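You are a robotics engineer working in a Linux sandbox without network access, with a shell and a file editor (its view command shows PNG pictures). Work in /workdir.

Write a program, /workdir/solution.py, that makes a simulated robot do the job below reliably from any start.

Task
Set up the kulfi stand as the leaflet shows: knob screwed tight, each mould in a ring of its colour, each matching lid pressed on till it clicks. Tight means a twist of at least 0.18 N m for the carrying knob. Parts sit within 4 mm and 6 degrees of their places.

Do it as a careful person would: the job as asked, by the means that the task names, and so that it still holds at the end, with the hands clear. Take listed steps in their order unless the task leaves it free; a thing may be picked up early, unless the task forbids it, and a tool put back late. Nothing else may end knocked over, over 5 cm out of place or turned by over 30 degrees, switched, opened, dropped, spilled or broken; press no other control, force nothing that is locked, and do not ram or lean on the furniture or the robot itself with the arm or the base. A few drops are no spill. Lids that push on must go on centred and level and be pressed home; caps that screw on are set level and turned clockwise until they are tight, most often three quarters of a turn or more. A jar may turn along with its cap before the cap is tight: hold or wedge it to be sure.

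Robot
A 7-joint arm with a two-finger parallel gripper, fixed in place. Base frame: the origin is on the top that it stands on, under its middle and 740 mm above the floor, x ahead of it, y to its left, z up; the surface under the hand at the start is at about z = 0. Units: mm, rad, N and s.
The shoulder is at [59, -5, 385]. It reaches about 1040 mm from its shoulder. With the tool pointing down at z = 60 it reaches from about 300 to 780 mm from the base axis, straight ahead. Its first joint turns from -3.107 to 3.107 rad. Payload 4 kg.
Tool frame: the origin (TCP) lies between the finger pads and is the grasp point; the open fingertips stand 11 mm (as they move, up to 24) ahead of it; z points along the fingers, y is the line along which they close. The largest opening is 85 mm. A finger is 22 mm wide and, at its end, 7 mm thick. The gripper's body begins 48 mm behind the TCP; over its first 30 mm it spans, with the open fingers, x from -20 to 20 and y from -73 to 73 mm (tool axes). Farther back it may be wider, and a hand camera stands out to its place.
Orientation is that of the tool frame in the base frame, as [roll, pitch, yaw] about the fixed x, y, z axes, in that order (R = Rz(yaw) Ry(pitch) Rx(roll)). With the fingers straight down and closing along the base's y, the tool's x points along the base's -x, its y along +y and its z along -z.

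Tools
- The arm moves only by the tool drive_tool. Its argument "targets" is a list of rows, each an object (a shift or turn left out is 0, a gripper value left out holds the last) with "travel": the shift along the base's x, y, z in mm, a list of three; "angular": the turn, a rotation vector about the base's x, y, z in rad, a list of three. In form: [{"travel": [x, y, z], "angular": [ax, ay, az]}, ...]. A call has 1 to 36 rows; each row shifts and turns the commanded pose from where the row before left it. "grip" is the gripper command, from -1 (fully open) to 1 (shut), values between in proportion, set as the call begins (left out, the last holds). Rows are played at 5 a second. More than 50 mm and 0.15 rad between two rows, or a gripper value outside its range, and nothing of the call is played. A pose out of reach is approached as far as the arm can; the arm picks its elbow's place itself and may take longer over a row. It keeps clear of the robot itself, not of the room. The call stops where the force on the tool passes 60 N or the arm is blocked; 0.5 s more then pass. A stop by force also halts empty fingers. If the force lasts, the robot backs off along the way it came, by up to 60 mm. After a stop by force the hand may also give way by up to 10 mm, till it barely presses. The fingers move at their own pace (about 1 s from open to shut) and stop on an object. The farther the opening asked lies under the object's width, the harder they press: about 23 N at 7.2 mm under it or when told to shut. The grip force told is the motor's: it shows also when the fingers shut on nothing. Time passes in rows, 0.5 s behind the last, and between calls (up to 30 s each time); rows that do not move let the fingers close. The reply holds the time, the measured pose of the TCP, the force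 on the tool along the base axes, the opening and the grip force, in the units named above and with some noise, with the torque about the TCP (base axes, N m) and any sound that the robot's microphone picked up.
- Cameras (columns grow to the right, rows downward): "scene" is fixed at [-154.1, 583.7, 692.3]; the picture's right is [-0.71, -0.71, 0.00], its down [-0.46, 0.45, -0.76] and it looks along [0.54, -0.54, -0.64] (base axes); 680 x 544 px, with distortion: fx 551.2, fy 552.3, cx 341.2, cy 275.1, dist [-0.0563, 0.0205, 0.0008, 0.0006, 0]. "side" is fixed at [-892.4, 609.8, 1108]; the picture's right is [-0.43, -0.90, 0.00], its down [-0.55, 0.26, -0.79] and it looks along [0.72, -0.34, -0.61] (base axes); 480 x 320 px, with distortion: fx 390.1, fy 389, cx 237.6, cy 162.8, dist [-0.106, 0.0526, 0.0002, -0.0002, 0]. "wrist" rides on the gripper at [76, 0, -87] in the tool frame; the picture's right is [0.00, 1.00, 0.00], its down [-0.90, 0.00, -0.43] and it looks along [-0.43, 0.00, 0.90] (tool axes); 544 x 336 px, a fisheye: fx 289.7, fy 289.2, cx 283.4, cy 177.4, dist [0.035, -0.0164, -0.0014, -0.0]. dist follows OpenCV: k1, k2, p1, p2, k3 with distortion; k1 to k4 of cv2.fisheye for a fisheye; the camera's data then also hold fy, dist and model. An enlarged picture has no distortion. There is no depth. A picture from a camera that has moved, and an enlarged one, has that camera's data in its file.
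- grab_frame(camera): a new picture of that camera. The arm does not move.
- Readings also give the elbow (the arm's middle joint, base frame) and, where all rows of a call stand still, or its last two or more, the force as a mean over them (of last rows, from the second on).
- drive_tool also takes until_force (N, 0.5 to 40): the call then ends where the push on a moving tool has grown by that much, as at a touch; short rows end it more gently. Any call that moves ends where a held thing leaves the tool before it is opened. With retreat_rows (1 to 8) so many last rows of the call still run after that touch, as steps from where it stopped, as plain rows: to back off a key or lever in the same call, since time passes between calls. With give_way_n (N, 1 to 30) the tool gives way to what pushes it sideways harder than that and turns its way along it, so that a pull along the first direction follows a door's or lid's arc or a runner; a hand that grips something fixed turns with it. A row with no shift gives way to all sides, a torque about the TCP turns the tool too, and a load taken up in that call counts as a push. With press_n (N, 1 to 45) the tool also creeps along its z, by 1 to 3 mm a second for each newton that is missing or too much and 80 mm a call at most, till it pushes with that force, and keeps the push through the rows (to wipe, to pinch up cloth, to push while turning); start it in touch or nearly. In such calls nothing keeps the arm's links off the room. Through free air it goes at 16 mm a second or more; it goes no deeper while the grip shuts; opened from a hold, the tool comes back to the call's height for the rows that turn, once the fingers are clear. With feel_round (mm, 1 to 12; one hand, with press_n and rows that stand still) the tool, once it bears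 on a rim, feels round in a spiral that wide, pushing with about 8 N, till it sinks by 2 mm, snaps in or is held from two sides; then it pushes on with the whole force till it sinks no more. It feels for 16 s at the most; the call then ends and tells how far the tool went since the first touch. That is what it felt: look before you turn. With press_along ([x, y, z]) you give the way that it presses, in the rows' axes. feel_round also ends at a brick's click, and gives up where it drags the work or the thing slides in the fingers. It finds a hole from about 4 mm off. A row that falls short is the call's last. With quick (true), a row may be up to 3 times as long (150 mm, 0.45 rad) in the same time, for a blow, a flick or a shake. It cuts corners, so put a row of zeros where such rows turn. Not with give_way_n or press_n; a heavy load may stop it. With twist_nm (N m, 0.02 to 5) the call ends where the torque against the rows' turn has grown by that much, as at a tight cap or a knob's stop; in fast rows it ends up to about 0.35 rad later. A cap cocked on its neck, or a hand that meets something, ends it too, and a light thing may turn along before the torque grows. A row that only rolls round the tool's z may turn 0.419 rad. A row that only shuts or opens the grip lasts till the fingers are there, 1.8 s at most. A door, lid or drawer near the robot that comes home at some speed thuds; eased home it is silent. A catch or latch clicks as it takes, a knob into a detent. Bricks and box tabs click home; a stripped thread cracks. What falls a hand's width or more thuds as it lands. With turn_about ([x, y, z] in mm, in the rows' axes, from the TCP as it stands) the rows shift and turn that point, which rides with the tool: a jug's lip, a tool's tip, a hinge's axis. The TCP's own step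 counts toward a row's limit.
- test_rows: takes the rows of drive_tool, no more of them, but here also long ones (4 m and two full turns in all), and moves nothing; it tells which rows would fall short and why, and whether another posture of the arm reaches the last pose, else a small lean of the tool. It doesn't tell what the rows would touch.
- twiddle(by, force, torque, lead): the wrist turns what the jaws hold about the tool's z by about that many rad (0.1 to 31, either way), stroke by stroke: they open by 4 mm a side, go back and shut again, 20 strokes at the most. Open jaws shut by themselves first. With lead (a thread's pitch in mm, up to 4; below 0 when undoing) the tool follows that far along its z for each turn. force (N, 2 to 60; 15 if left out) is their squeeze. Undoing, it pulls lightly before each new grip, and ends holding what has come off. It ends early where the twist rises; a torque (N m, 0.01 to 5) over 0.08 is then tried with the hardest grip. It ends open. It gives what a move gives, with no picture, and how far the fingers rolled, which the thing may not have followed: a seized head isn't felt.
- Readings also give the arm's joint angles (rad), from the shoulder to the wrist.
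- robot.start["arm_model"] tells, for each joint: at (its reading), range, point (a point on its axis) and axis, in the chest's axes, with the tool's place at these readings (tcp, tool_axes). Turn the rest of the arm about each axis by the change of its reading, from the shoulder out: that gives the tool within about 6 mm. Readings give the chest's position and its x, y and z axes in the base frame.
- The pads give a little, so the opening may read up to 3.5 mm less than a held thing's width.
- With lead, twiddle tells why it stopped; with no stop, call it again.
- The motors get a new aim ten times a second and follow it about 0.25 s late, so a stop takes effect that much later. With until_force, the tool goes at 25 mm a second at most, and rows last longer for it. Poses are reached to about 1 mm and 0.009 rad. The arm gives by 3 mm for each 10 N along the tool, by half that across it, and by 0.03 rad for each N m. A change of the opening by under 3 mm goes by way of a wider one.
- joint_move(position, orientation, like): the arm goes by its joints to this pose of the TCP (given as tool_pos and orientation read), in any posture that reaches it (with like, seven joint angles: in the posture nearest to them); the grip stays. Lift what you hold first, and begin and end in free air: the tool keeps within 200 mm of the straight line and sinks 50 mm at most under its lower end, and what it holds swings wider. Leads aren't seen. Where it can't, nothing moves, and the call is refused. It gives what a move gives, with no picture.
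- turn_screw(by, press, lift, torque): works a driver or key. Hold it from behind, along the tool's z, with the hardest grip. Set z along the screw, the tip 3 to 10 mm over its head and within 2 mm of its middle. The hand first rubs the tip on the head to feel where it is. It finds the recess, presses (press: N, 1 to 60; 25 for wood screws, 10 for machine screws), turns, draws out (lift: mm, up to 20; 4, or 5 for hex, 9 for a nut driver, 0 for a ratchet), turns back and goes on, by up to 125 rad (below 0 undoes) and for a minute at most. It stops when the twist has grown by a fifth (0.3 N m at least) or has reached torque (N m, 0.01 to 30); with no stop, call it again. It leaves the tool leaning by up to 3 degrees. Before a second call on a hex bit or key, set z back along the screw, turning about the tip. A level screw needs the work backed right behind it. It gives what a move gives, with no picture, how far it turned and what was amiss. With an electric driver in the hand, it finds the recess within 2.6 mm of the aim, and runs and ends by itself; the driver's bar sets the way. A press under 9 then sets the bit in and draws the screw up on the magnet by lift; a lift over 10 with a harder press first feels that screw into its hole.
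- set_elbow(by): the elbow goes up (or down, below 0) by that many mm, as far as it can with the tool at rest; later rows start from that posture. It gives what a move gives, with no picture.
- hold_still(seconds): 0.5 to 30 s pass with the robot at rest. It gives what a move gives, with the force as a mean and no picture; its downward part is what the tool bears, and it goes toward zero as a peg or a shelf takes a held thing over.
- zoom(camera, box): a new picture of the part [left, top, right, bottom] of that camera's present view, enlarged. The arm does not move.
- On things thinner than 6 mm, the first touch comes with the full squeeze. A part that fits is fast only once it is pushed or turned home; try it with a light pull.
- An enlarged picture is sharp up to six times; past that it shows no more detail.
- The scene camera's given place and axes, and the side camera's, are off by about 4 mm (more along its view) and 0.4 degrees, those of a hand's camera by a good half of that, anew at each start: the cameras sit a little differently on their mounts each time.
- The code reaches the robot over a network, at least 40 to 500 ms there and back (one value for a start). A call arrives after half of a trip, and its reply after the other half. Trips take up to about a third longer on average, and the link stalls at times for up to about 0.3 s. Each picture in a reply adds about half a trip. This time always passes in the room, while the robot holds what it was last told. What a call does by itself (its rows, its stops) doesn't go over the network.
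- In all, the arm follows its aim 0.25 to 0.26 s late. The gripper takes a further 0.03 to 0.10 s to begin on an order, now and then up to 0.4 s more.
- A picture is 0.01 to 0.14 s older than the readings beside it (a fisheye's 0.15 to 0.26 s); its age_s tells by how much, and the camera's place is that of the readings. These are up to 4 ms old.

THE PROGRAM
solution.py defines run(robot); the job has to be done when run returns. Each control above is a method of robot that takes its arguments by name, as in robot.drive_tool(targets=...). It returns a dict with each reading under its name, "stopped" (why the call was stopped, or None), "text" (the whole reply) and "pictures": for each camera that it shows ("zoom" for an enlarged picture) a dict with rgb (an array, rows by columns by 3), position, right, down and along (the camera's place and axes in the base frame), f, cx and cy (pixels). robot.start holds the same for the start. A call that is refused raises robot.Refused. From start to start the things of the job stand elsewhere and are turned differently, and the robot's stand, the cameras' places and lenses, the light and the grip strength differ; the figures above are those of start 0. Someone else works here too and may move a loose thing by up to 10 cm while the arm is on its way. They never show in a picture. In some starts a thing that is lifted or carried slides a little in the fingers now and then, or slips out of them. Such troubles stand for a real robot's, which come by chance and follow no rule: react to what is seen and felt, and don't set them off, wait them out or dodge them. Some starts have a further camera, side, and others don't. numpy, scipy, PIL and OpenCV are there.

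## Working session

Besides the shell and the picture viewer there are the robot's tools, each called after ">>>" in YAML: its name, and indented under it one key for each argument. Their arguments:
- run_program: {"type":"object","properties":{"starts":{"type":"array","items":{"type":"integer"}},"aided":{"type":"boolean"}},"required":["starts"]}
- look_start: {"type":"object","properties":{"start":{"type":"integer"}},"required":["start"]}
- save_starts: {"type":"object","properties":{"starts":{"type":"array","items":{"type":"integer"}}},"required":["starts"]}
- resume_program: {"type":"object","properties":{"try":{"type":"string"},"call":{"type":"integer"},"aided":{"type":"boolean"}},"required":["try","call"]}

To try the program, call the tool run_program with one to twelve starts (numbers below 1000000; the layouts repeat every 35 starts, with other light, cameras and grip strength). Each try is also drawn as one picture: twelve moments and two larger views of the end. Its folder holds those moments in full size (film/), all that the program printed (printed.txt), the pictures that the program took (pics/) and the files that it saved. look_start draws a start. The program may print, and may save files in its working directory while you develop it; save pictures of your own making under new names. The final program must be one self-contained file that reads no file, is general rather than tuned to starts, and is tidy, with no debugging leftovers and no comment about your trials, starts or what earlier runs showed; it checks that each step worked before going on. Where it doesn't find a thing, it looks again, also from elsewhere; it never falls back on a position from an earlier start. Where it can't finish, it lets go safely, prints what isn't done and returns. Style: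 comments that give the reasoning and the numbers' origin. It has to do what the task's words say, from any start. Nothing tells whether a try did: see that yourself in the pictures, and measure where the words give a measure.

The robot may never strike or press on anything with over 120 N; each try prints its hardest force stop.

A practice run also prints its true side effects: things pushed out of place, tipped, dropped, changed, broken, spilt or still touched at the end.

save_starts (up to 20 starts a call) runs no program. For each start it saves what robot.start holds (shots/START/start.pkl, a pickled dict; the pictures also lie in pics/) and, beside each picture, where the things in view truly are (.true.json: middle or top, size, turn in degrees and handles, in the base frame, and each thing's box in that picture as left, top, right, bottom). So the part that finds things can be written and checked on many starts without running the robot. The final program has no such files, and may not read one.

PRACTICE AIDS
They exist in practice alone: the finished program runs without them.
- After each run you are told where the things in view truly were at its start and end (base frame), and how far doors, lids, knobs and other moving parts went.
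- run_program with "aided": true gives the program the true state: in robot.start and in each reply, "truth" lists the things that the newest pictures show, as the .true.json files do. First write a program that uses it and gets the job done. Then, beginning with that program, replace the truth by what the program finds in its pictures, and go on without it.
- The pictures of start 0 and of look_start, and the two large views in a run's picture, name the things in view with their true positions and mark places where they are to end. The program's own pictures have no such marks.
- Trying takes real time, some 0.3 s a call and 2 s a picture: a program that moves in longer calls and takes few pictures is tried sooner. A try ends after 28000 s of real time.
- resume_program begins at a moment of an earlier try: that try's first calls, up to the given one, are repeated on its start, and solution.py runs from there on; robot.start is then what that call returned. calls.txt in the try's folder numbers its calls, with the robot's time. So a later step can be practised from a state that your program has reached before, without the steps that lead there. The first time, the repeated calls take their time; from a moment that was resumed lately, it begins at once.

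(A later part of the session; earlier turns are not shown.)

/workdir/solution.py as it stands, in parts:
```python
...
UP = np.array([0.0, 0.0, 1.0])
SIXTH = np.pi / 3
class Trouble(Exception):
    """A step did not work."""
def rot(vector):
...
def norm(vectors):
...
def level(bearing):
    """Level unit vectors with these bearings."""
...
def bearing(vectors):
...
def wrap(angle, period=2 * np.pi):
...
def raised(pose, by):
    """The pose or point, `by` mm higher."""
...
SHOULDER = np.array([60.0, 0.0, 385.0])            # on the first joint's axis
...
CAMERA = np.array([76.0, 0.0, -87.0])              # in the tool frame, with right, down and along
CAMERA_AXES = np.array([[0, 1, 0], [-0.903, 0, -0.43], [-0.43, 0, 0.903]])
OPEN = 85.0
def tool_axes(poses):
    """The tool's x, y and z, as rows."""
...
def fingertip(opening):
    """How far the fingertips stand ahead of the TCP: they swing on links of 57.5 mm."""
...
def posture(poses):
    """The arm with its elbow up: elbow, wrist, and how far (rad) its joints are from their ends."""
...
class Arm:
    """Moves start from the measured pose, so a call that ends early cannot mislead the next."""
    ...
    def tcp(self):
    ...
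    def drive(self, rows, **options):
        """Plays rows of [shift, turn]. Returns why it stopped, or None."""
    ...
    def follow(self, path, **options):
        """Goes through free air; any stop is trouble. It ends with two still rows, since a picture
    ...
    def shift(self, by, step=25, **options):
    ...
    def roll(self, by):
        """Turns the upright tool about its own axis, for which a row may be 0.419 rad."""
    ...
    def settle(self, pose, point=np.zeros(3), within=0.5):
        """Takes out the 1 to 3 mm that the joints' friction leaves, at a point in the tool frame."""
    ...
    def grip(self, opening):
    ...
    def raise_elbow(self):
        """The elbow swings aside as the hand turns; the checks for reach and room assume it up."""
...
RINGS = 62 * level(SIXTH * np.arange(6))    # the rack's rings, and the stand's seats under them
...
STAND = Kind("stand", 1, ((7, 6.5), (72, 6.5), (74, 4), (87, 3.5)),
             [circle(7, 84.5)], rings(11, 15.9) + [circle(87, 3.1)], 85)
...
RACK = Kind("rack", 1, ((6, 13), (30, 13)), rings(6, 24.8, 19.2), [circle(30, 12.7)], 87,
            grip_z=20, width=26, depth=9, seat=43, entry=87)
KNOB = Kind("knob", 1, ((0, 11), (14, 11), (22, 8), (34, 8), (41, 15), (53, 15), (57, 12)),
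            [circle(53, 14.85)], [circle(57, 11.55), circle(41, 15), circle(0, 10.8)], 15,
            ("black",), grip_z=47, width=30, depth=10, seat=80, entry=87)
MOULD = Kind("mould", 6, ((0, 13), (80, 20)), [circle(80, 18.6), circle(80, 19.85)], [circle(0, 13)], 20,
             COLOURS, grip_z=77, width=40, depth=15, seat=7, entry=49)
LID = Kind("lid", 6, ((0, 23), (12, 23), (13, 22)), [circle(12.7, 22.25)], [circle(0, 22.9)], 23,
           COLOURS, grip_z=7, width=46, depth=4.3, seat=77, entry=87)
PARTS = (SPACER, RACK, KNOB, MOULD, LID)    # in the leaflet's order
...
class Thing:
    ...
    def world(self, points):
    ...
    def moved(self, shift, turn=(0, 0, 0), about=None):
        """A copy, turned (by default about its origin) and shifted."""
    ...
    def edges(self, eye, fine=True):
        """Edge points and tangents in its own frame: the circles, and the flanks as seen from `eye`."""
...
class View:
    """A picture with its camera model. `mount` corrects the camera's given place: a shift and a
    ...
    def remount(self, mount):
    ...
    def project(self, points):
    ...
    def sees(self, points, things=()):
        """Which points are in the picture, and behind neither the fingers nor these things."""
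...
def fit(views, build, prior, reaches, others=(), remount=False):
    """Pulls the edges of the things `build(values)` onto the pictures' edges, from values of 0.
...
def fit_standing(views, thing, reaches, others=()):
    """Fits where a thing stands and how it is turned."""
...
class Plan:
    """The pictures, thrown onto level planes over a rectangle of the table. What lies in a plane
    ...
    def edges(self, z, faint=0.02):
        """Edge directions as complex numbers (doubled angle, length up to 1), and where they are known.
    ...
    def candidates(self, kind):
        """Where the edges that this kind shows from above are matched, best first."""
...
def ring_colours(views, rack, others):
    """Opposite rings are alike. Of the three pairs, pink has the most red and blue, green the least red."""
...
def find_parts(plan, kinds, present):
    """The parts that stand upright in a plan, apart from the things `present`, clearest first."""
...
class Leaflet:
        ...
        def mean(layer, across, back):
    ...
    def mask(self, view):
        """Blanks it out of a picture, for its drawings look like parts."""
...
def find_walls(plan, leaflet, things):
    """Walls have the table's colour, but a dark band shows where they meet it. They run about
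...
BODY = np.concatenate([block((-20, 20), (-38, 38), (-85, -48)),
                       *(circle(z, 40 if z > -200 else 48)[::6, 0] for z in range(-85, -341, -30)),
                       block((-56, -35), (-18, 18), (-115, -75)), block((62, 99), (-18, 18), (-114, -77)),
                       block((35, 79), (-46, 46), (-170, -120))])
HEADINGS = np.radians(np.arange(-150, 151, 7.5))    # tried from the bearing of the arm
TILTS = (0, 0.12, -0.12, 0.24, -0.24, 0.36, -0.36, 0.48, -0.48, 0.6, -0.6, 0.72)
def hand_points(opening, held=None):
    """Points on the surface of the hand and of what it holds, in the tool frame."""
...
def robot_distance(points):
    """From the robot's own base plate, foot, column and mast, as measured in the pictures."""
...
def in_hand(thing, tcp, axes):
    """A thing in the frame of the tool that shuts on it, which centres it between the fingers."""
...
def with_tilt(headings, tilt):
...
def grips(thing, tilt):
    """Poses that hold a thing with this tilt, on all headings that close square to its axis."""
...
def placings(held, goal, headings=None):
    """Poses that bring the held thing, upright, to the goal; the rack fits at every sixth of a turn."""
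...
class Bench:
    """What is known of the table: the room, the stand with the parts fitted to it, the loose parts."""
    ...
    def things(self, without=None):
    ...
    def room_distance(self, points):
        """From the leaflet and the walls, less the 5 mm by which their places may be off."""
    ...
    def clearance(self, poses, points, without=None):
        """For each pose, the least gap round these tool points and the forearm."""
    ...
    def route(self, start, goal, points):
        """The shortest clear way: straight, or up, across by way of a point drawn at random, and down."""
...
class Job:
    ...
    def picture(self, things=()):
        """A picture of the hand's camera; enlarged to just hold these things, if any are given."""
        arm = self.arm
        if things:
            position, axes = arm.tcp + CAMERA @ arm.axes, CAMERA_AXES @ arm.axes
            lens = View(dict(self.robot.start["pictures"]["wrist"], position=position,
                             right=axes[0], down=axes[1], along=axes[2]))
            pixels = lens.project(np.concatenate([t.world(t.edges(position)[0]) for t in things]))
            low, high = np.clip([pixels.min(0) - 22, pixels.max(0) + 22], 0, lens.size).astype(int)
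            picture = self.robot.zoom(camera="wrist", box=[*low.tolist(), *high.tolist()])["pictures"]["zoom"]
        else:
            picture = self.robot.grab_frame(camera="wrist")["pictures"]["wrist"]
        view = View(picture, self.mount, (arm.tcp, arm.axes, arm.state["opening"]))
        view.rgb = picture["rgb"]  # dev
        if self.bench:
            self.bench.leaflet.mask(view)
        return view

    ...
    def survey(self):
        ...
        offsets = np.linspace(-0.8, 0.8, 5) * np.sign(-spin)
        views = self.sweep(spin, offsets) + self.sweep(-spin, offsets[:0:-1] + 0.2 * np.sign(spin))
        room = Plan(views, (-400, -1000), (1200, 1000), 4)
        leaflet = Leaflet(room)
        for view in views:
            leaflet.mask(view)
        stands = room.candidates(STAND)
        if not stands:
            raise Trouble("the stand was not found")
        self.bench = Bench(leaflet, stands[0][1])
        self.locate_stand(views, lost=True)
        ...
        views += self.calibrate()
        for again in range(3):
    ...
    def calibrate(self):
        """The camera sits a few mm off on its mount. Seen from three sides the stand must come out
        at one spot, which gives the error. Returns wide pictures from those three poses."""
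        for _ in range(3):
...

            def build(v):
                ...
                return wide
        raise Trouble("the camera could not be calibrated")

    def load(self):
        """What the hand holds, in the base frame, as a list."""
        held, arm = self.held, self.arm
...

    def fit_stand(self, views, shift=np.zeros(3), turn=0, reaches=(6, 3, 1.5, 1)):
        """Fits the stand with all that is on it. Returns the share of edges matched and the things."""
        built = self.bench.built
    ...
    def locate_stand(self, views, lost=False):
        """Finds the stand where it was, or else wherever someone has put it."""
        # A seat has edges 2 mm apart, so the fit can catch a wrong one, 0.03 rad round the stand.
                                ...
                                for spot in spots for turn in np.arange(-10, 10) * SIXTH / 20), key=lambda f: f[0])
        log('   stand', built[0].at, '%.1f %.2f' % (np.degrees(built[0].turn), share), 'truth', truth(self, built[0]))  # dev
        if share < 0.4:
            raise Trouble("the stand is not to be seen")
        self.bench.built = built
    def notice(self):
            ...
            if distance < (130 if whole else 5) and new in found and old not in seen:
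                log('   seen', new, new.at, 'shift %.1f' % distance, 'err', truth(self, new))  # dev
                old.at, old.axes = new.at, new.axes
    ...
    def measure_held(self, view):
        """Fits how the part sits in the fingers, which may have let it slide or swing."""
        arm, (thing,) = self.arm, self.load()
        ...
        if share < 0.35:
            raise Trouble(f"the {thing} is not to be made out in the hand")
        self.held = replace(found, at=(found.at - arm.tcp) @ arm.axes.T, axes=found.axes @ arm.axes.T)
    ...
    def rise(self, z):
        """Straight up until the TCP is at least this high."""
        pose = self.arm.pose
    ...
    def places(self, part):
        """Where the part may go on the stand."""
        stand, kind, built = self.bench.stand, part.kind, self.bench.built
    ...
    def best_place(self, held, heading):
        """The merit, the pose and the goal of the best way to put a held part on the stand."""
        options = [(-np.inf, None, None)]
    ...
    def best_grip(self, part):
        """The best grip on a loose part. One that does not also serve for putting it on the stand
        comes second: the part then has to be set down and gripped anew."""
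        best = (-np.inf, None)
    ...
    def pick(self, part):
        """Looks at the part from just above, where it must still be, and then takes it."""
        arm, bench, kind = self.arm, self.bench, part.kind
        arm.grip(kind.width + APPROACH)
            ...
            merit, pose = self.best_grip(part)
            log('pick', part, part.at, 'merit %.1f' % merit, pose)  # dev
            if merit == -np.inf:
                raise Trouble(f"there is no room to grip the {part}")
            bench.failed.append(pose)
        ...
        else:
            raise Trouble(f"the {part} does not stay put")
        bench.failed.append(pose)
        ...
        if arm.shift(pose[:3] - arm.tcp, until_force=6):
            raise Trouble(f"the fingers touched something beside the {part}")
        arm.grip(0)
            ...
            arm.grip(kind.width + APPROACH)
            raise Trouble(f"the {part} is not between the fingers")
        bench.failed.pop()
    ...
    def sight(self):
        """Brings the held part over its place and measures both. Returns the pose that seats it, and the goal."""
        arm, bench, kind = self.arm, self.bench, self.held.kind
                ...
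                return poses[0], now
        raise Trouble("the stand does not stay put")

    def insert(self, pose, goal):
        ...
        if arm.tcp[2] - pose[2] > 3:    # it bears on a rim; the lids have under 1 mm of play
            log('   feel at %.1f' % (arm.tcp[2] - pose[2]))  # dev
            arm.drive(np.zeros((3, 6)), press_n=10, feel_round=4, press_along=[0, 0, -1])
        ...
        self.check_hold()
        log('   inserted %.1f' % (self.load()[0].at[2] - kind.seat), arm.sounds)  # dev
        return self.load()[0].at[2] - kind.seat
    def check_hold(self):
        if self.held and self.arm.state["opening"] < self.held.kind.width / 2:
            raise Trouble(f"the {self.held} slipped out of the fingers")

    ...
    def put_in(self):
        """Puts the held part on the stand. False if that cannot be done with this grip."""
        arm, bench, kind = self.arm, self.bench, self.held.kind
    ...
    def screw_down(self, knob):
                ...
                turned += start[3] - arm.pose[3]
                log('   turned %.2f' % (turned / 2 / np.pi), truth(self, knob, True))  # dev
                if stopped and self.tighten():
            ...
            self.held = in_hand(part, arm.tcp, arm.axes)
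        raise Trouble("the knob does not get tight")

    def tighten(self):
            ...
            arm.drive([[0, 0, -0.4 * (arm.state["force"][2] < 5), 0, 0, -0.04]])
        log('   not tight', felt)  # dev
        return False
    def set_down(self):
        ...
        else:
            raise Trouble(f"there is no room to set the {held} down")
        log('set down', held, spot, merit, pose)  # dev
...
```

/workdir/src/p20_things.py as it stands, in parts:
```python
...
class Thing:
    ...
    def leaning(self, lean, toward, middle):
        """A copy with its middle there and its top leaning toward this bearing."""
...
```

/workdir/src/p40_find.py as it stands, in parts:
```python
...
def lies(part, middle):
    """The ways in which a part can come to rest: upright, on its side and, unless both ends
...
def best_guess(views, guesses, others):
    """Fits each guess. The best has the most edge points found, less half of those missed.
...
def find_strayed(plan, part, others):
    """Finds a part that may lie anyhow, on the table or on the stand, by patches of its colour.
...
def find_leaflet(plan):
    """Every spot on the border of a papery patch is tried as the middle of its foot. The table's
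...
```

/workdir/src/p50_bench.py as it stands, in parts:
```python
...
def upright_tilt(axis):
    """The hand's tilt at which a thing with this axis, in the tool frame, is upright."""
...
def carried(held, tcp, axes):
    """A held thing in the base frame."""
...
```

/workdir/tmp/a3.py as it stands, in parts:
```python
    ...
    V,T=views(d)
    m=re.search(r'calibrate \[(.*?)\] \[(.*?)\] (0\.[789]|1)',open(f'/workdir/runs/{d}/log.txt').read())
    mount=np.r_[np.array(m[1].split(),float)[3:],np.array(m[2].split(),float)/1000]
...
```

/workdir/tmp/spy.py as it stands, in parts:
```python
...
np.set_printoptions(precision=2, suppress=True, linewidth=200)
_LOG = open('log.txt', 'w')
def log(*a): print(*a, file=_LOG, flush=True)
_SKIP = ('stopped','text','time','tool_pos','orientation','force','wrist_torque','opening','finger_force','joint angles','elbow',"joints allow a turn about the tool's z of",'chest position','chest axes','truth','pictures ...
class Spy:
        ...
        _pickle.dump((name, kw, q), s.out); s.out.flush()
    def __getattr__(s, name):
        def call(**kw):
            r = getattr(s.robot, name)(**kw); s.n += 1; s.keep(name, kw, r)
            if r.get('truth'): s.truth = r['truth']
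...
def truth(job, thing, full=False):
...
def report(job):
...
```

```bash
cd /workdir; cat > src/p60_job.py <<'E'

# ---------------------------------------------------------------- the job

APPROACH, RELEASE = 18, 8    # how much wider than a part the fingers open to take it, and to let it go
HOVER = 125                  # the TCP's height for a look at a part: the fingertips clear the moulds
PITCH = 1.25                 # the knob sinks 7.5 mm in its six turns
TIGHT = 0.24                 # N m: the 0.18 asked for, with room for the reading's noise
TABLE = ((-200, -800), (1050, 800))    # the part of the table that the arm can reach


def lookout(ahead, spin):
    """A pose on an arc that is always free: nearer than the hand starts, and higher than the leaflet."""
    return np.r_[(SHOULDER + 390 * level(ahead))[:2], 330, ahead + spin, 0]


class Job:
    def __init__(self, robot):
        self.robot, self.arm = robot, Arm(robot)
        self.bench, self.room, self.mount = None, None, np.zeros(6)
        self.table = []         # spots known to be table
        self.ring_colours = []
        self.held = None        # the part in the hand, in the tool frame,
        self.tries = 0          # and how often it was taken to the stand
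        self.lost = []          # parts that may not be where they were last seen
        self.tight = False
        self.upset = False      # whether the last step went wrong

    # ---- moving

    def move(self, goal):
        arm, start = self.arm, self.arm.pose
        if self.bench:
            arm.follow(self.bench.route(start, goal, hand_points(arm.state["opening"], self.held)))
        else:
            # Nothing is known of the table yet, so it goes up and along the free arc.
            ends = np.array([start, goal])
            ahead = bearing(ends[:, :3] - SHOULDER)
            arc = np.linspace(*np.stack([ahead, ends[:, 3] - ahead], 1), 2 + int(np.ptp(ahead) / 0.5))
            self.rise(300)
            arm.follow([*(lookout(*stop) for stop in arc[1:-1]), goal])
        arm.raise_elbow()

    def unwind(self):
        """Takes the plain posture. With the upper arm upright and the hand in line with the forearm,
        the joints can turn over without swinging the hand far."""
        arm, ahead = self.arm, bearing(self.arm.tcp - SHOULDER)
        self.move(lookout(ahead, 0) + np.r_[15 * level(ahead) - 30 * UP, 0, 0.45])
        arm.state = self.robot.joint_move(position=arm.state["tool_pos"], orientation=arm.state["orientation"],
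                                          like=[float(ahead), 0.2, 0, 2.25, 0, 0.25, 0])

    def travel(self, goal):
        self.move(goal)
        if self.arm.twisted:
            self.unwind()
            self.move(goal)

    def rise(self, z):
        """Straight up until the TCP is at least this high."""
        pose = self.arm.pose
        if pose[2] < z - 1:
            self.arm.follow([raised(pose, z - pose[2])])

    def side(self):
        """On which side of the arm the camera is: 1 or -1."""
        return np.copysign(1, self.arm.pose[3] - bearing(self.arm.tcp - SHOULDER))

    def go_round(self, spot, z):
        """Takes the camera to three sides of a spot in turn, or as near as reach and room allow."""
        ahead, side = bearing(spot - SHOULDER), self.side()
        for spin, higher in ((1.9 * side, 20), (0, -20), (-1.9 * side, 0)):
            poses = np.linspace([*spot[:2], z + higher, ahead + spin, 0], lookout(ahead, spin), 30)
            gaps = self.bench.clearance(poses, hand_points(self.arm.state["opening"], self.held))
            self.travel(next(iter(poses[(posture(poses)[2] > 0.15) & (gaps > 16)]), poses[-1]))
            yield

    # ---- looking

    def picture(self, things=(), margin=22):
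        """A picture of the hand's camera; enlarged to just hold these things, if any are given."""
        arm = self.arm
        if things:
            position, axes = arm.tcp + CAMERA @ arm.axes, CAMERA_AXES @ arm.axes
            lens = View(dict(self.robot.start["pictures"]["wrist"], position=position,
                             right=axes[0], down=axes[1], along=axes[2]))
            pixels = lens.project(np.concatenate([t.world(t.edges(position)[0]) for t in things]))
            low = np.clip(pixels.min(0) - margin, 0, lens.size - 60)
            box = np.r_[low, np.clip(pixels.max(0) + margin, low + 60, lens.size)].astype(int).tolist()
            picture = self.robot.zoom(camera="wrist", box=box)["pictures"]["zoom"]
        else:
            picture = self.robot.grab_frame(camera="wrist")["pictures"]["wrist"]
        view = View(picture, self.mount, (arm.tcp, arm.axes, arm.state["opening"]))
        if self.bench:
            self.bench.leaflet.mask(view)
        return view

    def sweep(self, spin, reach):
        """Pictures along the free arc, there and back with the camera on either side of the hand, where
        its wide angle spans the table. They centre on the spot at which the fixed camera is aimed."""
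        scene, side = self.robot.start["pictures"]["scene"], self.side()
        aim = bearing(scene["position"] - scene["along"] * scene["position"][2] / scene["along"][2] - SHOULDER)
        there = side * np.linspace(reach, -reach, 5)
        views = []
        for offsets, turn in ((there, side * spin), ((there[1:] + there[:-1])[::-1] / 2, -side * spin)):
            for offset in offsets:
                self.travel(lookout(aim + offset, turn))
                views.append(self.picture())
        return views

    def survey(self):
        """Finds the leaflet, the stand, the parts and the walls."""
        self.bench = None
        if self.arm.twisted:
            self.unwind()
        views = self.sweep(np.pi / 2, 0.8)
        self.room = Plan(views, (-400, -1000), (1200, 1000), 4)
        leaflet = find_leaflet(self.room)
        for view in views:
            leaflet.mask(view)
        stands = self.room.candidates(STAND)
        if not stands:
            raise Trouble("the stand was not found")
        bench = self.bench = Bench(leaflet, stands[0][1])
        self.locate_stand(views, lost=True)
        log('leaflet', leaflet.at, np.degrees(leaflet.turn), 'stand', self.bench.stand.at)  # dev
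        views = views + self.calibrate()
        for view in views:
            view.remount(self.mount)
        found = find_parts(Plan(views, *TABLE, 2), PARTS, bench.built)
        for kind in PARTS:
            for colour in kind.colours:
                count = kind.count // len(kind.colours)
                parts = [t for t in found if t.kind is kind and t.colour == colour][:count]
                bench.loose += parts
                self.lost += [Thing(kind, bench.stand.at, colour=colour) for _ in range(count - len(parts))]
        bench.walls = find_walls(self.room, leaflet, bench.things())
        self.table = [thing.at for thing in bench.things()]
        log('found', len(found), len(self.bench.loose), [(int(np.degrees(bearing(n))), int(d)) for n, d in self.bench.walls]); report(self)  # dev

    def calibrate(self):
        """The camera sits a few mm off on its mount. Seen from three sides the stand must come out
        at one spot, which gives the error. Returns wide pictures from those three poses."""
        for _ in range(3):
            wide, close, spots = [], [], []
            for _ in self.go_round(self.bench.stand.at, 170):
                wide.append(self.picture())
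                self.locate_stand(wide[-1:])
                close.append(self.picture([self.bench.stand]))
                spots.append(self.bench.stand.at)
            stand = replace(self.bench.stand, at=np.mean(spots, 0))

            def build(v):
                return [stand.moved([v[0], v[1], 0], v[2] * UP)]
            values, share = fit(close, build, [8, 8, 0.1, 3, 3, 3, 0.005, 0.005, 0.005],
                                (20, 10, 6, 3, 1.5, 1, 0.7), remount=True)
            log('calibrate', values[:6], values[6:] * 1000, share)  # dev
            if share > 0.7:    # less, and it was moved between the pictures
                self.mount, self.bench.built = values[3:], build(values)
                self.locate_stand(close)
                return wide
        raise Trouble("the camera could not be calibrated")

    def load(self):
        """What the hand holds, in the base frame, as a list."""
        return [carried(self.held, self.arm.tcp, self.arm.axes)] if self.held else []

    def fit_stand(self, views, shift=np.zeros(3), turn=0, reaches=(6, 3, 1.5, 1)):
        """Fits the stand with all that is on it. Returns the share of edges matched and the things."""
        built = self.bench.built

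        def build(v):
            return [t.moved(shift + [v[0], v[1], 0], (turn + v[2]) * UP, built[0].at) for t in built]
        values, share = fit(views, build, [8, 8, 0.1], reaches, self.bench.loose + self.load())
        return share, build(values)

    def locate_stand(self, views, lost=False):
        """Finds the stand where it was, or else wherever someone has put it."""
        # A seat has edges 2 mm apart, so the fit can catch a wrong one, 0.03 rad round the stand.
        share, built = max((self.fit_stand(views, turn=turn) for turn in (0, -0.03, 0.03)), key=lambda f: f[0])
        if lost or share < 0.45:
            at = self.bench.stand.at
            spots = [at] + [t.at for _, t in Plan(views, at[:2] - 240, at[:2] + 240, 2).candidates(STAND)[:2]]
            views = sorted(views, key=lambda view: norm(view.eye - at))[:3]
            spots = [self.fit_stand(views, spot - at, 0, (6, 3))[1][0].at for spot in spots]
            share, built = max((self.fit_stand(views, spot - at, turn, (2, 1))
                                for spot in spots for turn in np.arange(-10, 10) * SIXTH / 20), key=lambda f: f[0])
        log('   stand', built[0].at, '%.1f %.2f' % (np.degrees(built[0].turn), share), 'truth', truth(self, built[0]))  # dev
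        if share < 0.38:
            raise Trouble("the stand is not to be seen")
        self.bench.built = built

    def notice(self):
        """Looks round under the hand and brings the standing parts there up to date. Returns those seen."""
        view, bench = self.picture(), self.bench
        middle = self.arm.tcp[:2]
        stand_edge = bench.stand.world(STAND.face[0][:, 0])
        if view.sees(stand_edge).mean() > 0.7 and norm(middle - bench.stand.at[:2]) < 220:
            self.locate_stand([view])
        standing = [thing for thing in bench.loose if thing.standing]
        found = find_parts(Plan([view], middle - 230, middle + 230, 1.5), {thing.kind for thing in standing},
                           [thing for thing in bench.things() if thing not in standing])
        pairs = [(norm(new.at - old.at), new, old) for new in found for old in standing
                 if (new.kind, new.colour) == (old.kind, old.colour)]
        seen = []
        for distance, new, old in sorted(pairs, key=lambda pair: pair[0]):
            whole = view.sees(new.world(new.edges(view.eye)[0])).mean() > 0.8
            if distance < (130 if whole else 5) and new in found and old not in seen:
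                log('   seen', new, new.at, 'shift %.1f' % distance, 'err', truth(self, new))  # dev
                old.at, old.axes = new.at, new.axes
                found.remove(new)
                seen.append(old)
        return seen

    def lose(self, part):
        (self.bench.loose if part in self.bench.loose else self.bench.built).remove(part)
        self.lost.append(part)

    def search(self, part):
        """Looks for a lost part round where it was, then all over the table, and makes sure from close by."""
        bench, others = self.bench, self.bench.things()
        self.rise(HOVER)
        self.arm.grip(OPEN)
        for near in (True, False):
            if near:
                plan = Plan([self.picture() for _ in self.go_round(part.at, 240)], part.at[:2] - 330, part.at[:2] + 330, 3)
            else:
                plan = Plan(self.sweep(*bench.random.uniform([1.3, 0.8], [2.1, 1.2])), *TABLE, 3)
            found, share = find_strayed(plan, part, others)
            log('search', part, part.at, '->', found and (found.middle, found.axes[2], share, truth(self, found, True)))  # dev
            if found:
                views = [self.picture([found], margin=50) for _ in self.go_round(found.middle, 160 + found.middle[2] / 2)]
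                found, share = best_guess(views, [found, *lies(found, found.middle)], others)
                log('   close', found and (found.middle, found.axes[2], share, truth(self, found, True)))  # dev
                if share > 0.45:
                    break
        else:
            raise Trouble(f"the {part} was not found")
        self.lost.remove(part)
        for goal in self.places(found):
            # A lid that has slid over its mould's rim stands up to 7 mm proud until it clicks.
            if norm((found.at - goal.at) / [3, 3, 7 if found.kind is LID else 3]) < 1 and found.axes[2, 2] > 0.997 \
                    and (found.kind is not RACK or abs(wrap(found.turn - goal.turn, SIXTH)) < 0.07):
                return self.accept(goal, views, clicked=False)
        if found.standing:
            found = fit_standing(views, Thing(part.kind, found.middle * [1, 1, 0], rot(found.turn * UP).T, part.colour),
                                 (2, 1), others)[0]
        bench.loose.append(found)
        bench.walls = find_walls(self.room, bench.leaflet, bench.things())

    def measure_held(self, view):
        """Fits how the part sits in the fingers, which may have let it slide or swing."""
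        arm, (thing,) = self.arm, self.load()
        pivot = thing.world(UP * thing.kind.grip_z)

        def attempt(slid, swung):
            # One picture shows distance poorly, so the height is held to the value tried.
            def build(v):
                return [thing.moved(v[:3] - slid * UP, (v[3:] + [0, swung, 0]) @ arm.axes, pivot)]
            values, share = fit([view], build, [2, 2, 0.15 + 0.7 * (slid != 0), 0.015, 0.08, 0.08], (3, 1.5, 1, 0.7))
            return share - 0.1 * (slid != 0) - 0.1 * abs(swung), build(values)[0]

        share, found = attempt(0, 0)
        if share < 0.7:
            share, found = max((attempt(slid, swung) for slid in (0, 3, 6, 9, 13, -4)
                                for swung in (0, -0.15, 0.15, -0.35, 0.35)), key=lambda f: f[0])
        log('   held', found, 'moved', (found.at - thing.at) @ arm.axes.T, 'axis', found.axes[2] @ arm.axes.T - self.held.axes[2], '%.2f' % share, 'err', truth(self, found))  # dev
        if share < 0.35:
            raise Trouble(f"the {thing} is not to be made out in the hand")
        self.held = replace(found, at=(found.at - arm.tcp) @ arm.axes.T, axes=found.axes @ arm.axes.T)

    def measure_fitted(self, views, part, rise):
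        """Fits a part on the stand, free to lean and to stand proud by about `rise`. None if it is not there."""
        def build(v):
            return [part.moved(v[:3], [v[3], v[4], 0])]
        play = 0.04 if part.kind is MOULD else 0.015    # a mould can rock in its ring
        others = [thing for thing in self.bench.things(part) if thing.kind is not RACK]
        values, share = fit(views, build, [0.8, 0.8, rise, play, play], (3, 2, 1.5, 1, 0.7), others + self.load())
        log('   fitted', part, values[:3], values[3:], '%.2f' % share, 'err', truth(self, build(values)[0]))  # dev
        return build(values)[0] if share > 0.4 and norm(values[:3]) < 4 else None

    # ---- picking up

    def places(self, part):
        """Where the part may go on the stand."""
        stand, kind, built = self.bench.stand, part.kind, self.bench.built
        if kind is MOULD:
            spots = [stand.world(ring) for ring, colour in zip(RINGS, self.ring_colours) if colour == part.colour]
        elif kind is LID:
            spots = [t.world(UP * MOULD.height) for t in built if t.kind is MOULD and t.colour == part.colour]
        else:
            spots = [stand.at]
        return [Thing(kind, raised(spot, kind.seat - spot[2]), stand.axes, part.colour) for spot in spots
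                if not any(t.kind is kind and norm((t.at - spot)[:2]) < 20 for t in built)]

    def best_place(self, held, heading):
        """The merit, the pose and the goal of the best way to put a held part on the stand."""
        options = [(-np.inf, None, None)]
        for goal in self.places(held):
            poses = placings(held, goal)
            # The knob is turned about its own axis, which must be about the tool's.
            if abs(poses[0, 4]) < (0.15 if held.kind is KNOB else 0.75):
                options.append((*self.bench.best(poses, held.kind.width + RELEASE, heading), goal))
        return max(options, key=lambda option: option[0])

    def best_grip(self, part):
        """The merit and the pose of the best grip on a loose part. One that does not also serve for
        putting it on the stand comes second, for the part has to be set down and gripped anew;
        one from which it cannot even be stood upright comes last."""
        best = (-np.inf, None)
        for tilt in TILTS:
            if best[0] > 22 - 10 * abs(tilt):
                break
            merit, pose = self.bench.best(grips(part, tilt), part.kind.width + APPROACH, self.arm.pose[3], part)
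            if merit > best[0] and part.distance(pose[:3] + BODY @ tool_axes(pose)).min() > 3:
                held = in_hand(part, pose[:3], tool_axes(pose))
                needed = upright_tilt(held.axes[2])
                merit += np.clip(self.best_place(held, pose[3])[0] - 18, -22, 0) - 40 * max(abs(needed - 0.1) - 0.75, 0)
                best = max(best, (merit, pose), key=lambda option: option[0])
        return best

    def pick(self, part):
        """Looks at the part from just above, where it must still be, and then takes it.
        One that does not stand has only just been searched out."""
        arm, bench, kind = self.arm, self.bench, part.kind
        arm.grip(kind.width + APPROACH)
        for _ in range(4):
            merit, pose = self.best_grip(part)
            log('pick', part, part.at, 'merit %.1f' % merit, pose)  # dev
            if merit == -np.inf:
                raise Trouble(f"there is no room to grip the {part}")
            bench.failed.append(pose)    # until it has worked
            self.travel(raised(pose, max(HOVER - pose[2], 55)))
            before = part.at
            if part.standing and part not in self.notice():
                self.lose(part)
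                raise Trouble(f"the {part} is not where it was")
            pose[:3] += part.at - before
            if norm(part.at - before) < 10 and bench.best(pose[None], arm.asked, 0, part)[0] > -np.inf:
                break
            bench.failed.pop()
        else:
            raise Trouble(f"the {part} does not stay put")
        self.lose(part)
        above = raised(pose, max(2 * part.middle[2] - part.lowest + 8 + fingertip(arm.asked) - pose[2], 15))
        arm.follow([above], until_force=6)
        arm.settle(above, within=1.2)
        if arm.shift(pose[:3] - arm.tcp, until_force=6):
            raise Trouble(f"the fingers touched something beside the {part}")
        self.shut_on(part)
        self.lost.remove(part)
        bench.failed.pop()
        self.tries = 0
        on_stand = norm((part.middle - bench.stand.at)[:2]) < STAND.radius + 25
        self.rise(arm.tcp[2] + max(100 * on_stand - part.lowest, 18))

    def shut_on(self, part):
        self.arm.grip(0)
        if abs(self.arm.state["opening"] + 1 - part.kind.width) > 4:    # the pads give by up to 3.5 mm
            raise Trouble(f"the {part} is not between the fingers")
        self.held = in_hand(part, self.arm.tcp, self.arm.axes)

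    def slipped(self):
        return self.held and self.arm.state["opening"] < self.held.kind.width / 2

    def check_hold(self):
        if self.slipped():
            raise Trouble(f"the {self.held} slipped out of the fingers")

    def let_go(self):
        (part,), self.held = self.load(), None
        self.arm.grip(part.kind.width + RELEASE)
        return part

    def open_spots(self, radius):
        """Spots between the stand and where the parts were: the most open first, at a handy reach."""
        bench = self.bench
        spots = np.linspace(bench.stand.at, self.table, 12)[3:].reshape(-1, 3)
        spots = np.concatenate([spots, (spots + np.roll(spots, 1, 0)) / 2])
        room = np.min([bench.room_distance(spots + 20 * UP) - 30, robot_distance(spots + 60 * UP) - 30,
                       *(t.distance(spots + 5 * UP) for t in bench.things())], 0) - radius
        comfort = np.minimum(room, 70) - 0.3 * np.maximum(np.abs(norm((spots - SHOULDER)[:, :2]) - 480) - 90, 0)
        order = np.argsort(0.03 * norm(spots - self.arm.tcp) - comfort)
        return spots[order[room[order] > 12][:40:4]]

    def set_down(self):
        """Sets the held part down on the table, so that it can be gripped anew: upright, or else on its
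        side, a quarter turn from upright. Of the ways to do so it takes that with the best next grip."""
        arm, bench, held, kind = self.arm, self.bench, self.held, self.held.kind
        options = []
        for lean in (0, np.copysign(kind.lying, upright_tilt(held.axes[2])))[:1 if kind is RACK else 2]:
            low = held.leaning(lean, 0, np.zeros(3))
            for spot in self.open_spots(max(kind.radius, kind.height * (lean != 0))):
                # It is aimed 6 mm high, in case a fingertip comes down first.
                poses = placings(held, Thing(kind, raised(spot, low.at[2] - low.lowest + 6)), lean=lean)
                for group in np.array_split(poses, 5 if lean else 1):
                    merit, pose = bench.best(group, kind.width + RELEASE, arm.pose[3])
                    if merit > -np.inf:
                        options.append((merit, pose, carried(held, raised(pose[:3], -6), tool_axes(pose))))
            if options:
                break
        else:
            raise Trouble(f"there is no room to set the {held} down")
        options = sorted(options, key=lambda option: -option[0])[:14 if lean else 4]
        merit, pose, part = max(options, key=lambda option: option[0] + max(self.best_grip(option[2])[0], -99))
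        log('set down', held, lean, part.at, merit, pose)  # dev
        bench.failed.append(pose)
        self.travel(raised(pose, 20))
        arm.shift(-40 * UP, until_force=3)
        self.check_hold()
        bench.failed.pop()
        part = self.let_go()
        (self.lost if lean else bench.loose).append(part if lean else Thing(kind, part.at * [1, 1, 0], rot(part.turn * UP).T, part.colour))
        self.rise(HOVER + 20)

    # ---- putting in

    def sight(self):
        """Brings the held part over its place and measures both. Returns the pose that seats it, and the goal."""
        arm, bench, kind = self.arm, self.bench, self.held.kind
        for _ in range(4):
            merit, pose, goal = self.best_place(self.held, arm.pose[3])
            log('place', goal, goal and goal.at, 'merit %.1f' % merit, pose)  # dev
            if merit == -np.inf:
                return None, None
            bench.failed.append(pose)
            # Clear of the post and the moulds; a lid is held aside, over the knob, to show the rim.
            aside = np.r_[-25 * level(pose[3]), 0, 0]
            self.travel(raised(pose + aside, 146 - kind.seat) if kind is LID else raised(pose, 104 - kind.seat))
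            self.check_hold()
            view = self.picture(self.load() + bench.built)
            self.measure_held(view)
            share, built = self.fit_stand([view])
            log('   stand', built[0].at, '%.1f %.2f' % (np.degrees(built[0].turn), share), 'truth', truth(self, built[0]))  # dev
            if share < 0.45:
                self.locate_stand([self.picture()])
            else:
                bench.built = built
            for k, mould in enumerate(bench.built):
                if kind is LID and mould.kind is MOULD and norm((mould.at - goal.at)[:2]) < 10:
                    bench.built[k] = self.measure_fitted([view], mould, 0.1) or mould
            now = min(self.places(self.held), key=lambda place: norm(place.at - goal.at))
            poses = placings(self.held, now, [pose[3]])
            near = norm((poses[0] - pose) * [1, 1, 0, 50, 100]) < 15
            if near and bench.best(poses, kind.width + RELEASE, 0)[0] > -np.inf:
                return poses[0], now
            bench.failed.pop()
        raise Trouble("the stand does not stay put")

    def insert(self, pose, kind):
        """Lowers the held part into its place by touch. Returns whether it clicked."""
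        arm = self.arm
        above = raised(pose, kind.entry + 3 - kind.seat)
        arm.follow([raised(pose, arm.tcp[2] - pose[2]), above], until_force=6)
        arm.settle(above, self.held.at)
        arm.sounds = ""
        touched = arm.shift((pose[2] - 6 - arm.tcp[2]) * UP, until_force=4)
        self.check_hold()
        if arm.tcp[2] - pose[2] > 3 and "snap" not in arm.sounds:    # it bears on a rim
            log('   feel at %.1f' % (arm.tcp[2] - pose[2]))  # dev
            arm.drive(np.zeros((3, 6)), press_n=10, feel_round=4, press_along=[0, 0, -1])
        if kind is LID and touched and arm.tcp[2] - pose[2] < 5 and "snap" not in arm.sounds:
            arm.shift(-8 * UP, until_force=15)    # at about 17 N it would slide in the fingers
        self.check_hold()
        log('   inserted %.1f' % (self.load()[0].at[2] - kind.seat), arm.sounds)  # dev
        clicked = kind is LID and "snap" in arm.sounds
        if not clicked and not (touched and arm.tcp[2] - pose[2] < 3):
            raise Trouble(f"the {self.held} did not go home")
        return clicked

    def put_in(self):
        """Puts the held part on the stand. False if that cannot be done with this grip."""
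        arm, bench, kind = self.arm, self.bench, self.held.kind
        pose, goal = self.sight()
        if goal is None:
            return False
        clicked = self.insert(pose, kind)
        bench.failed.pop()
        if kind is KNOB:
            bench.built.append(goal)
            self.screw_down()
        else:
            self.let_go()
            self.accept(goal, [], clicked)
        return True

    def look_at_stand(self):
        """A close picture of the stand from above, where the hand has just let go."""
        bench = self.bench
        self.rise(max(thing.at[2] + thing.kind.height for thing in bench.built[:1] + bench.built[-1:]) + 75)
        views = [self.picture(bench.built)]
        self.locate_stand(views)
        return views

    def accept(self, part, views, clicked):
        """Takes a part to be in its place, if the pictures agree; with none given, it takes one."""
        bench = self.bench
        bench.built.append(part)
        try:
            views = views or self.look_at_stand()
            found = self.measure_fitted(views, bench.built[-1], 2.5)
            log('   done', part, 'clicked', clicked, 'truth', truth(self, found or part, True))  # dev
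            if not found and not clicked:
                raise Trouble(f"the {part} is not to be seen in its place")
            if part.kind is RACK:
                self.ring_colours = ring_colours(views, bench.built[-1], bench.loose)
            if part.kind is MOULD:
                bench.built[-1] = self.measure_fitted(views, bench.built[-1], 0.1) or bench.built[-1]
            if part.kind is LID and not clicked:
                self.press(bench.built[-1])
        except Trouble:
            self.lose(bench.built[-1])
            raise

    def press(self, lid):
        """Presses a lid that has not clicked with the shut fingers."""
        arm = self.arm
        arm.grip(0)
        poses = with_tilt(bearing(lid.at - SHOULDER) + HEADINGS, 0)
        poses[:, :3] = lid.world(UP * (LID.height + fingertip(0) + 12))
        merit, pose = self.bench.best(poses, 0, arm.pose[3])
        if merit == -np.inf:
            raise Trouble(f"there is no room to press the {lid}")
        self.travel(pose)
        arm.settle(pose, within=1)
        arm.sounds = ""
        arm.shift(-24 * UP, until_force=25)
        log('   pressed', arm.tcp[2] - pose[2] + 12, arm.sounds)  # dev
        if "snap" not in arm.sounds and abs(arm.tcp[2] - pose[2] + 12) > 1.5:
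            raise Trouble(f"the {lid} does not click")
        self.rise(pose[2] + 50)

    def screw_down(self):
        """Turns the knob on its thread clockwise, stroke by stroke, until it is tight."""
        arm, bench, turned = self.arm, self.bench, 0.0
        knob = bench.built[-1]
        ahead = bearing(knob.at - SHOULDER)
        while not self.tight:
            if turned > 9 * 2 * np.pi:    # the thread takes about six turns
                self.lose(bench.built[-1])
                raise Trouble("the knob does not get tight")
            if not self.held:
                pose = np.r_[grips(knob, 0)[0, :3], ahead + 1.8, 0]
                if norm(pose[:3] - arm.tcp) > 10:
                    arm.grip(KNOB.width + APPROACH)
                    self.travel(raised(pose, 50))
                    arm.follow([pose], until_force=6)
                else:
                    arm.follow([np.r_[pose[:3], arm.pose[3], 0]])
                    arm.roll(pose[3] - arm.pose[3])
                    arm.raise_elbow()
                arm.settle(pose, within=1)
                self.shut_on(knob)
            try:
                # The last turns are slow, so that the stop comes in time.
                pace, start = 0.3 if turned < 4.5 * 2 * np.pi and self.tries else 0.1, arm.pose
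                rows = [[0, 0, -PITCH * pace / (2 * np.pi), 0, 0, -pace]] * min(int((start[3] - ahead + 1.8) / pace), 36)
                axis = self.load()[0].world(UP * KNOB.grip_z) - arm.tcp
                if rows and arm.drive(rows, twist_nm=0.12, turn_about=axis.tolist()):
                    self.check_hold()
                    self.tight = self.tighten()
                turned += max(start[3] - arm.pose[3], 0.5)
                log('   turned %.2f' % (turned / 2 / np.pi), truth(self, knob, True))  # dev
            finally:
                part = self.let_go()
            knob = replace(knob, at=np.r_[part.world(UP * KNOB.grip_z)[:2], part.at[2]])
        bench.built[-1] = replace(bench.built[-1], at=raised(bench.stand.at, RACK.seat + RACK.height))
        if not self.measure_fitted(self.look_at_stand(), bench.built[-1], 2.5):
            print("the knob is tight, but it does not seem to sit on the rack")

    def tighten(self):
        """Turns on in small steps until the wrist feels the torque asked for."""
        arm, felt = self.arm, []
        for step in range(14):
            felt.append(arm.state["wrist_torque"][2])
            if step and min(felt[-2:]) > TIGHT:
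                log('   tight', felt)  # dev
                return True
            # A light press helps the table to hold the loose stand.
            arm.drive([[0, 0, -0.4 * (arm.state["force"][2] < 5), 0, 0, -0.04]])
        log('   not tight', felt)  # dev
        return False

    # ---- the whole

    def recover(self):
        """After trouble: frees the hand, lifts it by touch and finds the stand again."""
        arm = self.arm
        if not self.held and arm.asked == 0:
            arm.grip(arm.state["opening"] + RELEASE)
        arm.shift(np.clip(180 - arm.tcp[2], 1, 100) * UP, until_force=10)
        if self.slipped():
            print(f"the {self.held} was dropped")
            self.lost += self.load()
            self.held = None
        if arm.twisted:
            self.unwind()
        if self.table:
            self.locate_stand([self.picture() for _ in self.go_round(self.bench.stand.at, 230)])
        self.upset = False

    def to_do(self):
        """The kinds of part not yet on the stand, one entry for each part, in the leaflet's order."""
        built = [thing.kind for thing in self.bench.built] if self.bench else []
        return [kind for kind in PARTS for _ in range(kind.count - built.count(kind))]

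    def step(self):
        if self.upset:
            self.recover()
        elif not self.table:
            self.survey()
        elif self.held:
            self.tries += 1
            if self.tries > 3 or not self.put_in():
                self.set_down()
        elif self.lost:
            self.search(self.lost[0])
        elif KNOB not in self.to_do() and not self.tight:
            self.tries = 0
            self.screw_down()
        else:
            # A part that has fallen comes first, else the nearest that can be gripped well.
            parts = sorted((thing for thing in self.bench.loose if thing.kind is self.to_do()[0]),
                           key=lambda thing: (thing.standing, norm(thing.at - self.bench.stand.at)))
            merits = {}
            for part in parts:
                merits[part] = self.best_grip(part)[0] + 80 * (not part.standing)
                if merits[part] > 8:
                    break
            self.pick(max(merits, key=merits.get))

    def leave(self):
        """Puts down what is still held and takes the hand away."""
        if self.held and not self.slipped():
            try:
                self.set_down()
            except Trouble:
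                self.arm.shift(-self.arm.tcp[2] * UP, until_force=3)
                self.let_go()
        self.rise(280)


def run(robot):
    robot = Spy(robot)  # dev
    job = Job(robot)
    robot.job = job  # dev
    left, idle = len(job.to_do()), 0
    # Even a part that has to be searched out and turned over twice takes only a dozen steps.
    while job.to_do() and idle < 30:
        try:
            job.step()
        except (Trouble, robot.Refused) as trouble:
            print(f"{trouble}; looking again")
            print('   at call', robot.n); log('TROUBLE', trouble)  # dev
            job.upset = True
        left, idle = min(left, len(job.to_do())), 0 if len(job.to_do()) < left else idle + 1
    try:
        job.leave()
    except (Trouble, robot.Refused) as trouble:
        print(f"the hand could not be taken away: {trouble}")
    undone = [kind.name for kind in job.to_do()] + ["tightening the knob"] * (not job.tight)
    print("not done: " + ", ".join(undone) if undone else "the stand is set up")
E
python3 - <<'E'
s=open('/workdir/tmp/spy.py').read()
s=s.replace("""            r = getattr(s.robot, name)(**kw); s.n += 1;""","""            if name == 'drive_tool' and DROP and (r := s.inject(kw)): return r
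            r = getattr(s.robot, name)(**kw); s.n += 1;""")
s=s.replace("""    def __getattr__(s, name):""","""    busy, armed, dropped = False, None, 0
    rng = np.random.default_rng()
    def inject(s, kw):
        job = s.job
        if s.busy: return
        if not job.held: s.armed = None; return
        if 'until_force' in kw or 'twist_nm' in kw or len(kw['targets']) < 7 or 'press_n' in kw: return
        if s.armed is None: s.armed = s.rng.random() < DROP.get(job.held.kind.name, 0) and s.dropped < 5
        if not s.armed: return
        s.busy, s.armed = True, False; s.dropped += 1
        k = int(s.rng.integers(1, len(kw['targets']) - 1))
        r = s.drive_tool(targets=kw['targets'][:k])
        y = Rotation.from_euler('xyz', r['orientation']).as_matrix()[:, 1]
        if r['tool_pos'][2] - job.held.kind.height > 40:
            tilt = s.rng.uniform(-0.3, 0.5 if job.held.kind is not LID else 1.2) * (job.held.kind is not RACK)
            s.drive_tool(targets=[{'angular': (y * tilt / 9).tolist()}] * 9)
        s.drive_tool(targets=[{}], grip=1 - 2 * (r['opening'] + 14) / 85)
        s.drive_tool(targets=[{}] * 5)
        r = dict(s.drive_tool(targets=[{}], grip=1.0)); r['stopped'] = 'INJECTED DROP of ' + str(job.held) + ' at ' + str(r['tool_pos'])
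        s.busy = False
        return r
    def __getattr__(s, name):""")
s=s.replace("_LOG = open","DROP = {}\n_LOG = open")
open('/workdir/tmp/spy.py','w').write(s)
E
cat > build.sh <<'E'
#!/bin/bash
# build.sh dev ['{"mould":.5}'] | final
cd /workdir
if [ "$1" = final ]; then cat src/p*.py | grep -v '  # dev$' > solution.py; else cat src/p*.py tmp/spy.py | sed "s/^DROP = {}/DROP = ${2:-{\}}/" > solution.py; fi
python3 -m py_compile solution.py && wc -l solution.py
E
./build.sh dev; grep -n '^DROP' solution.py; python3 -m pyflakes solution.py 2>&1 | head; cd tmp; python3 a3.py 020_start22 | tail -3
```

```text
1658 solution.py
1605:DROP = {}
python3.13: No module named pyflakes
020_start22 FALSE pink lid [131.08 489.06   0.  ] 0.33 [-0.56  0.21 -0.06] 1 dist 683
020_start22 FALSE yellow mould [204.51 497.2    0.  ] 0.49 [-0.51  0.25 -0.18] 1 dist 653
020_start22 13 [(0.59, 3, 'lid', 1, 233), (0.61, 2, 'mould', 3, 421), (0.61, 3, 'mould', 1, 168)] [(0.65, 2, 'mould', 1, 289), (0.61, 2, 'mould', 3, 421)] 421
```

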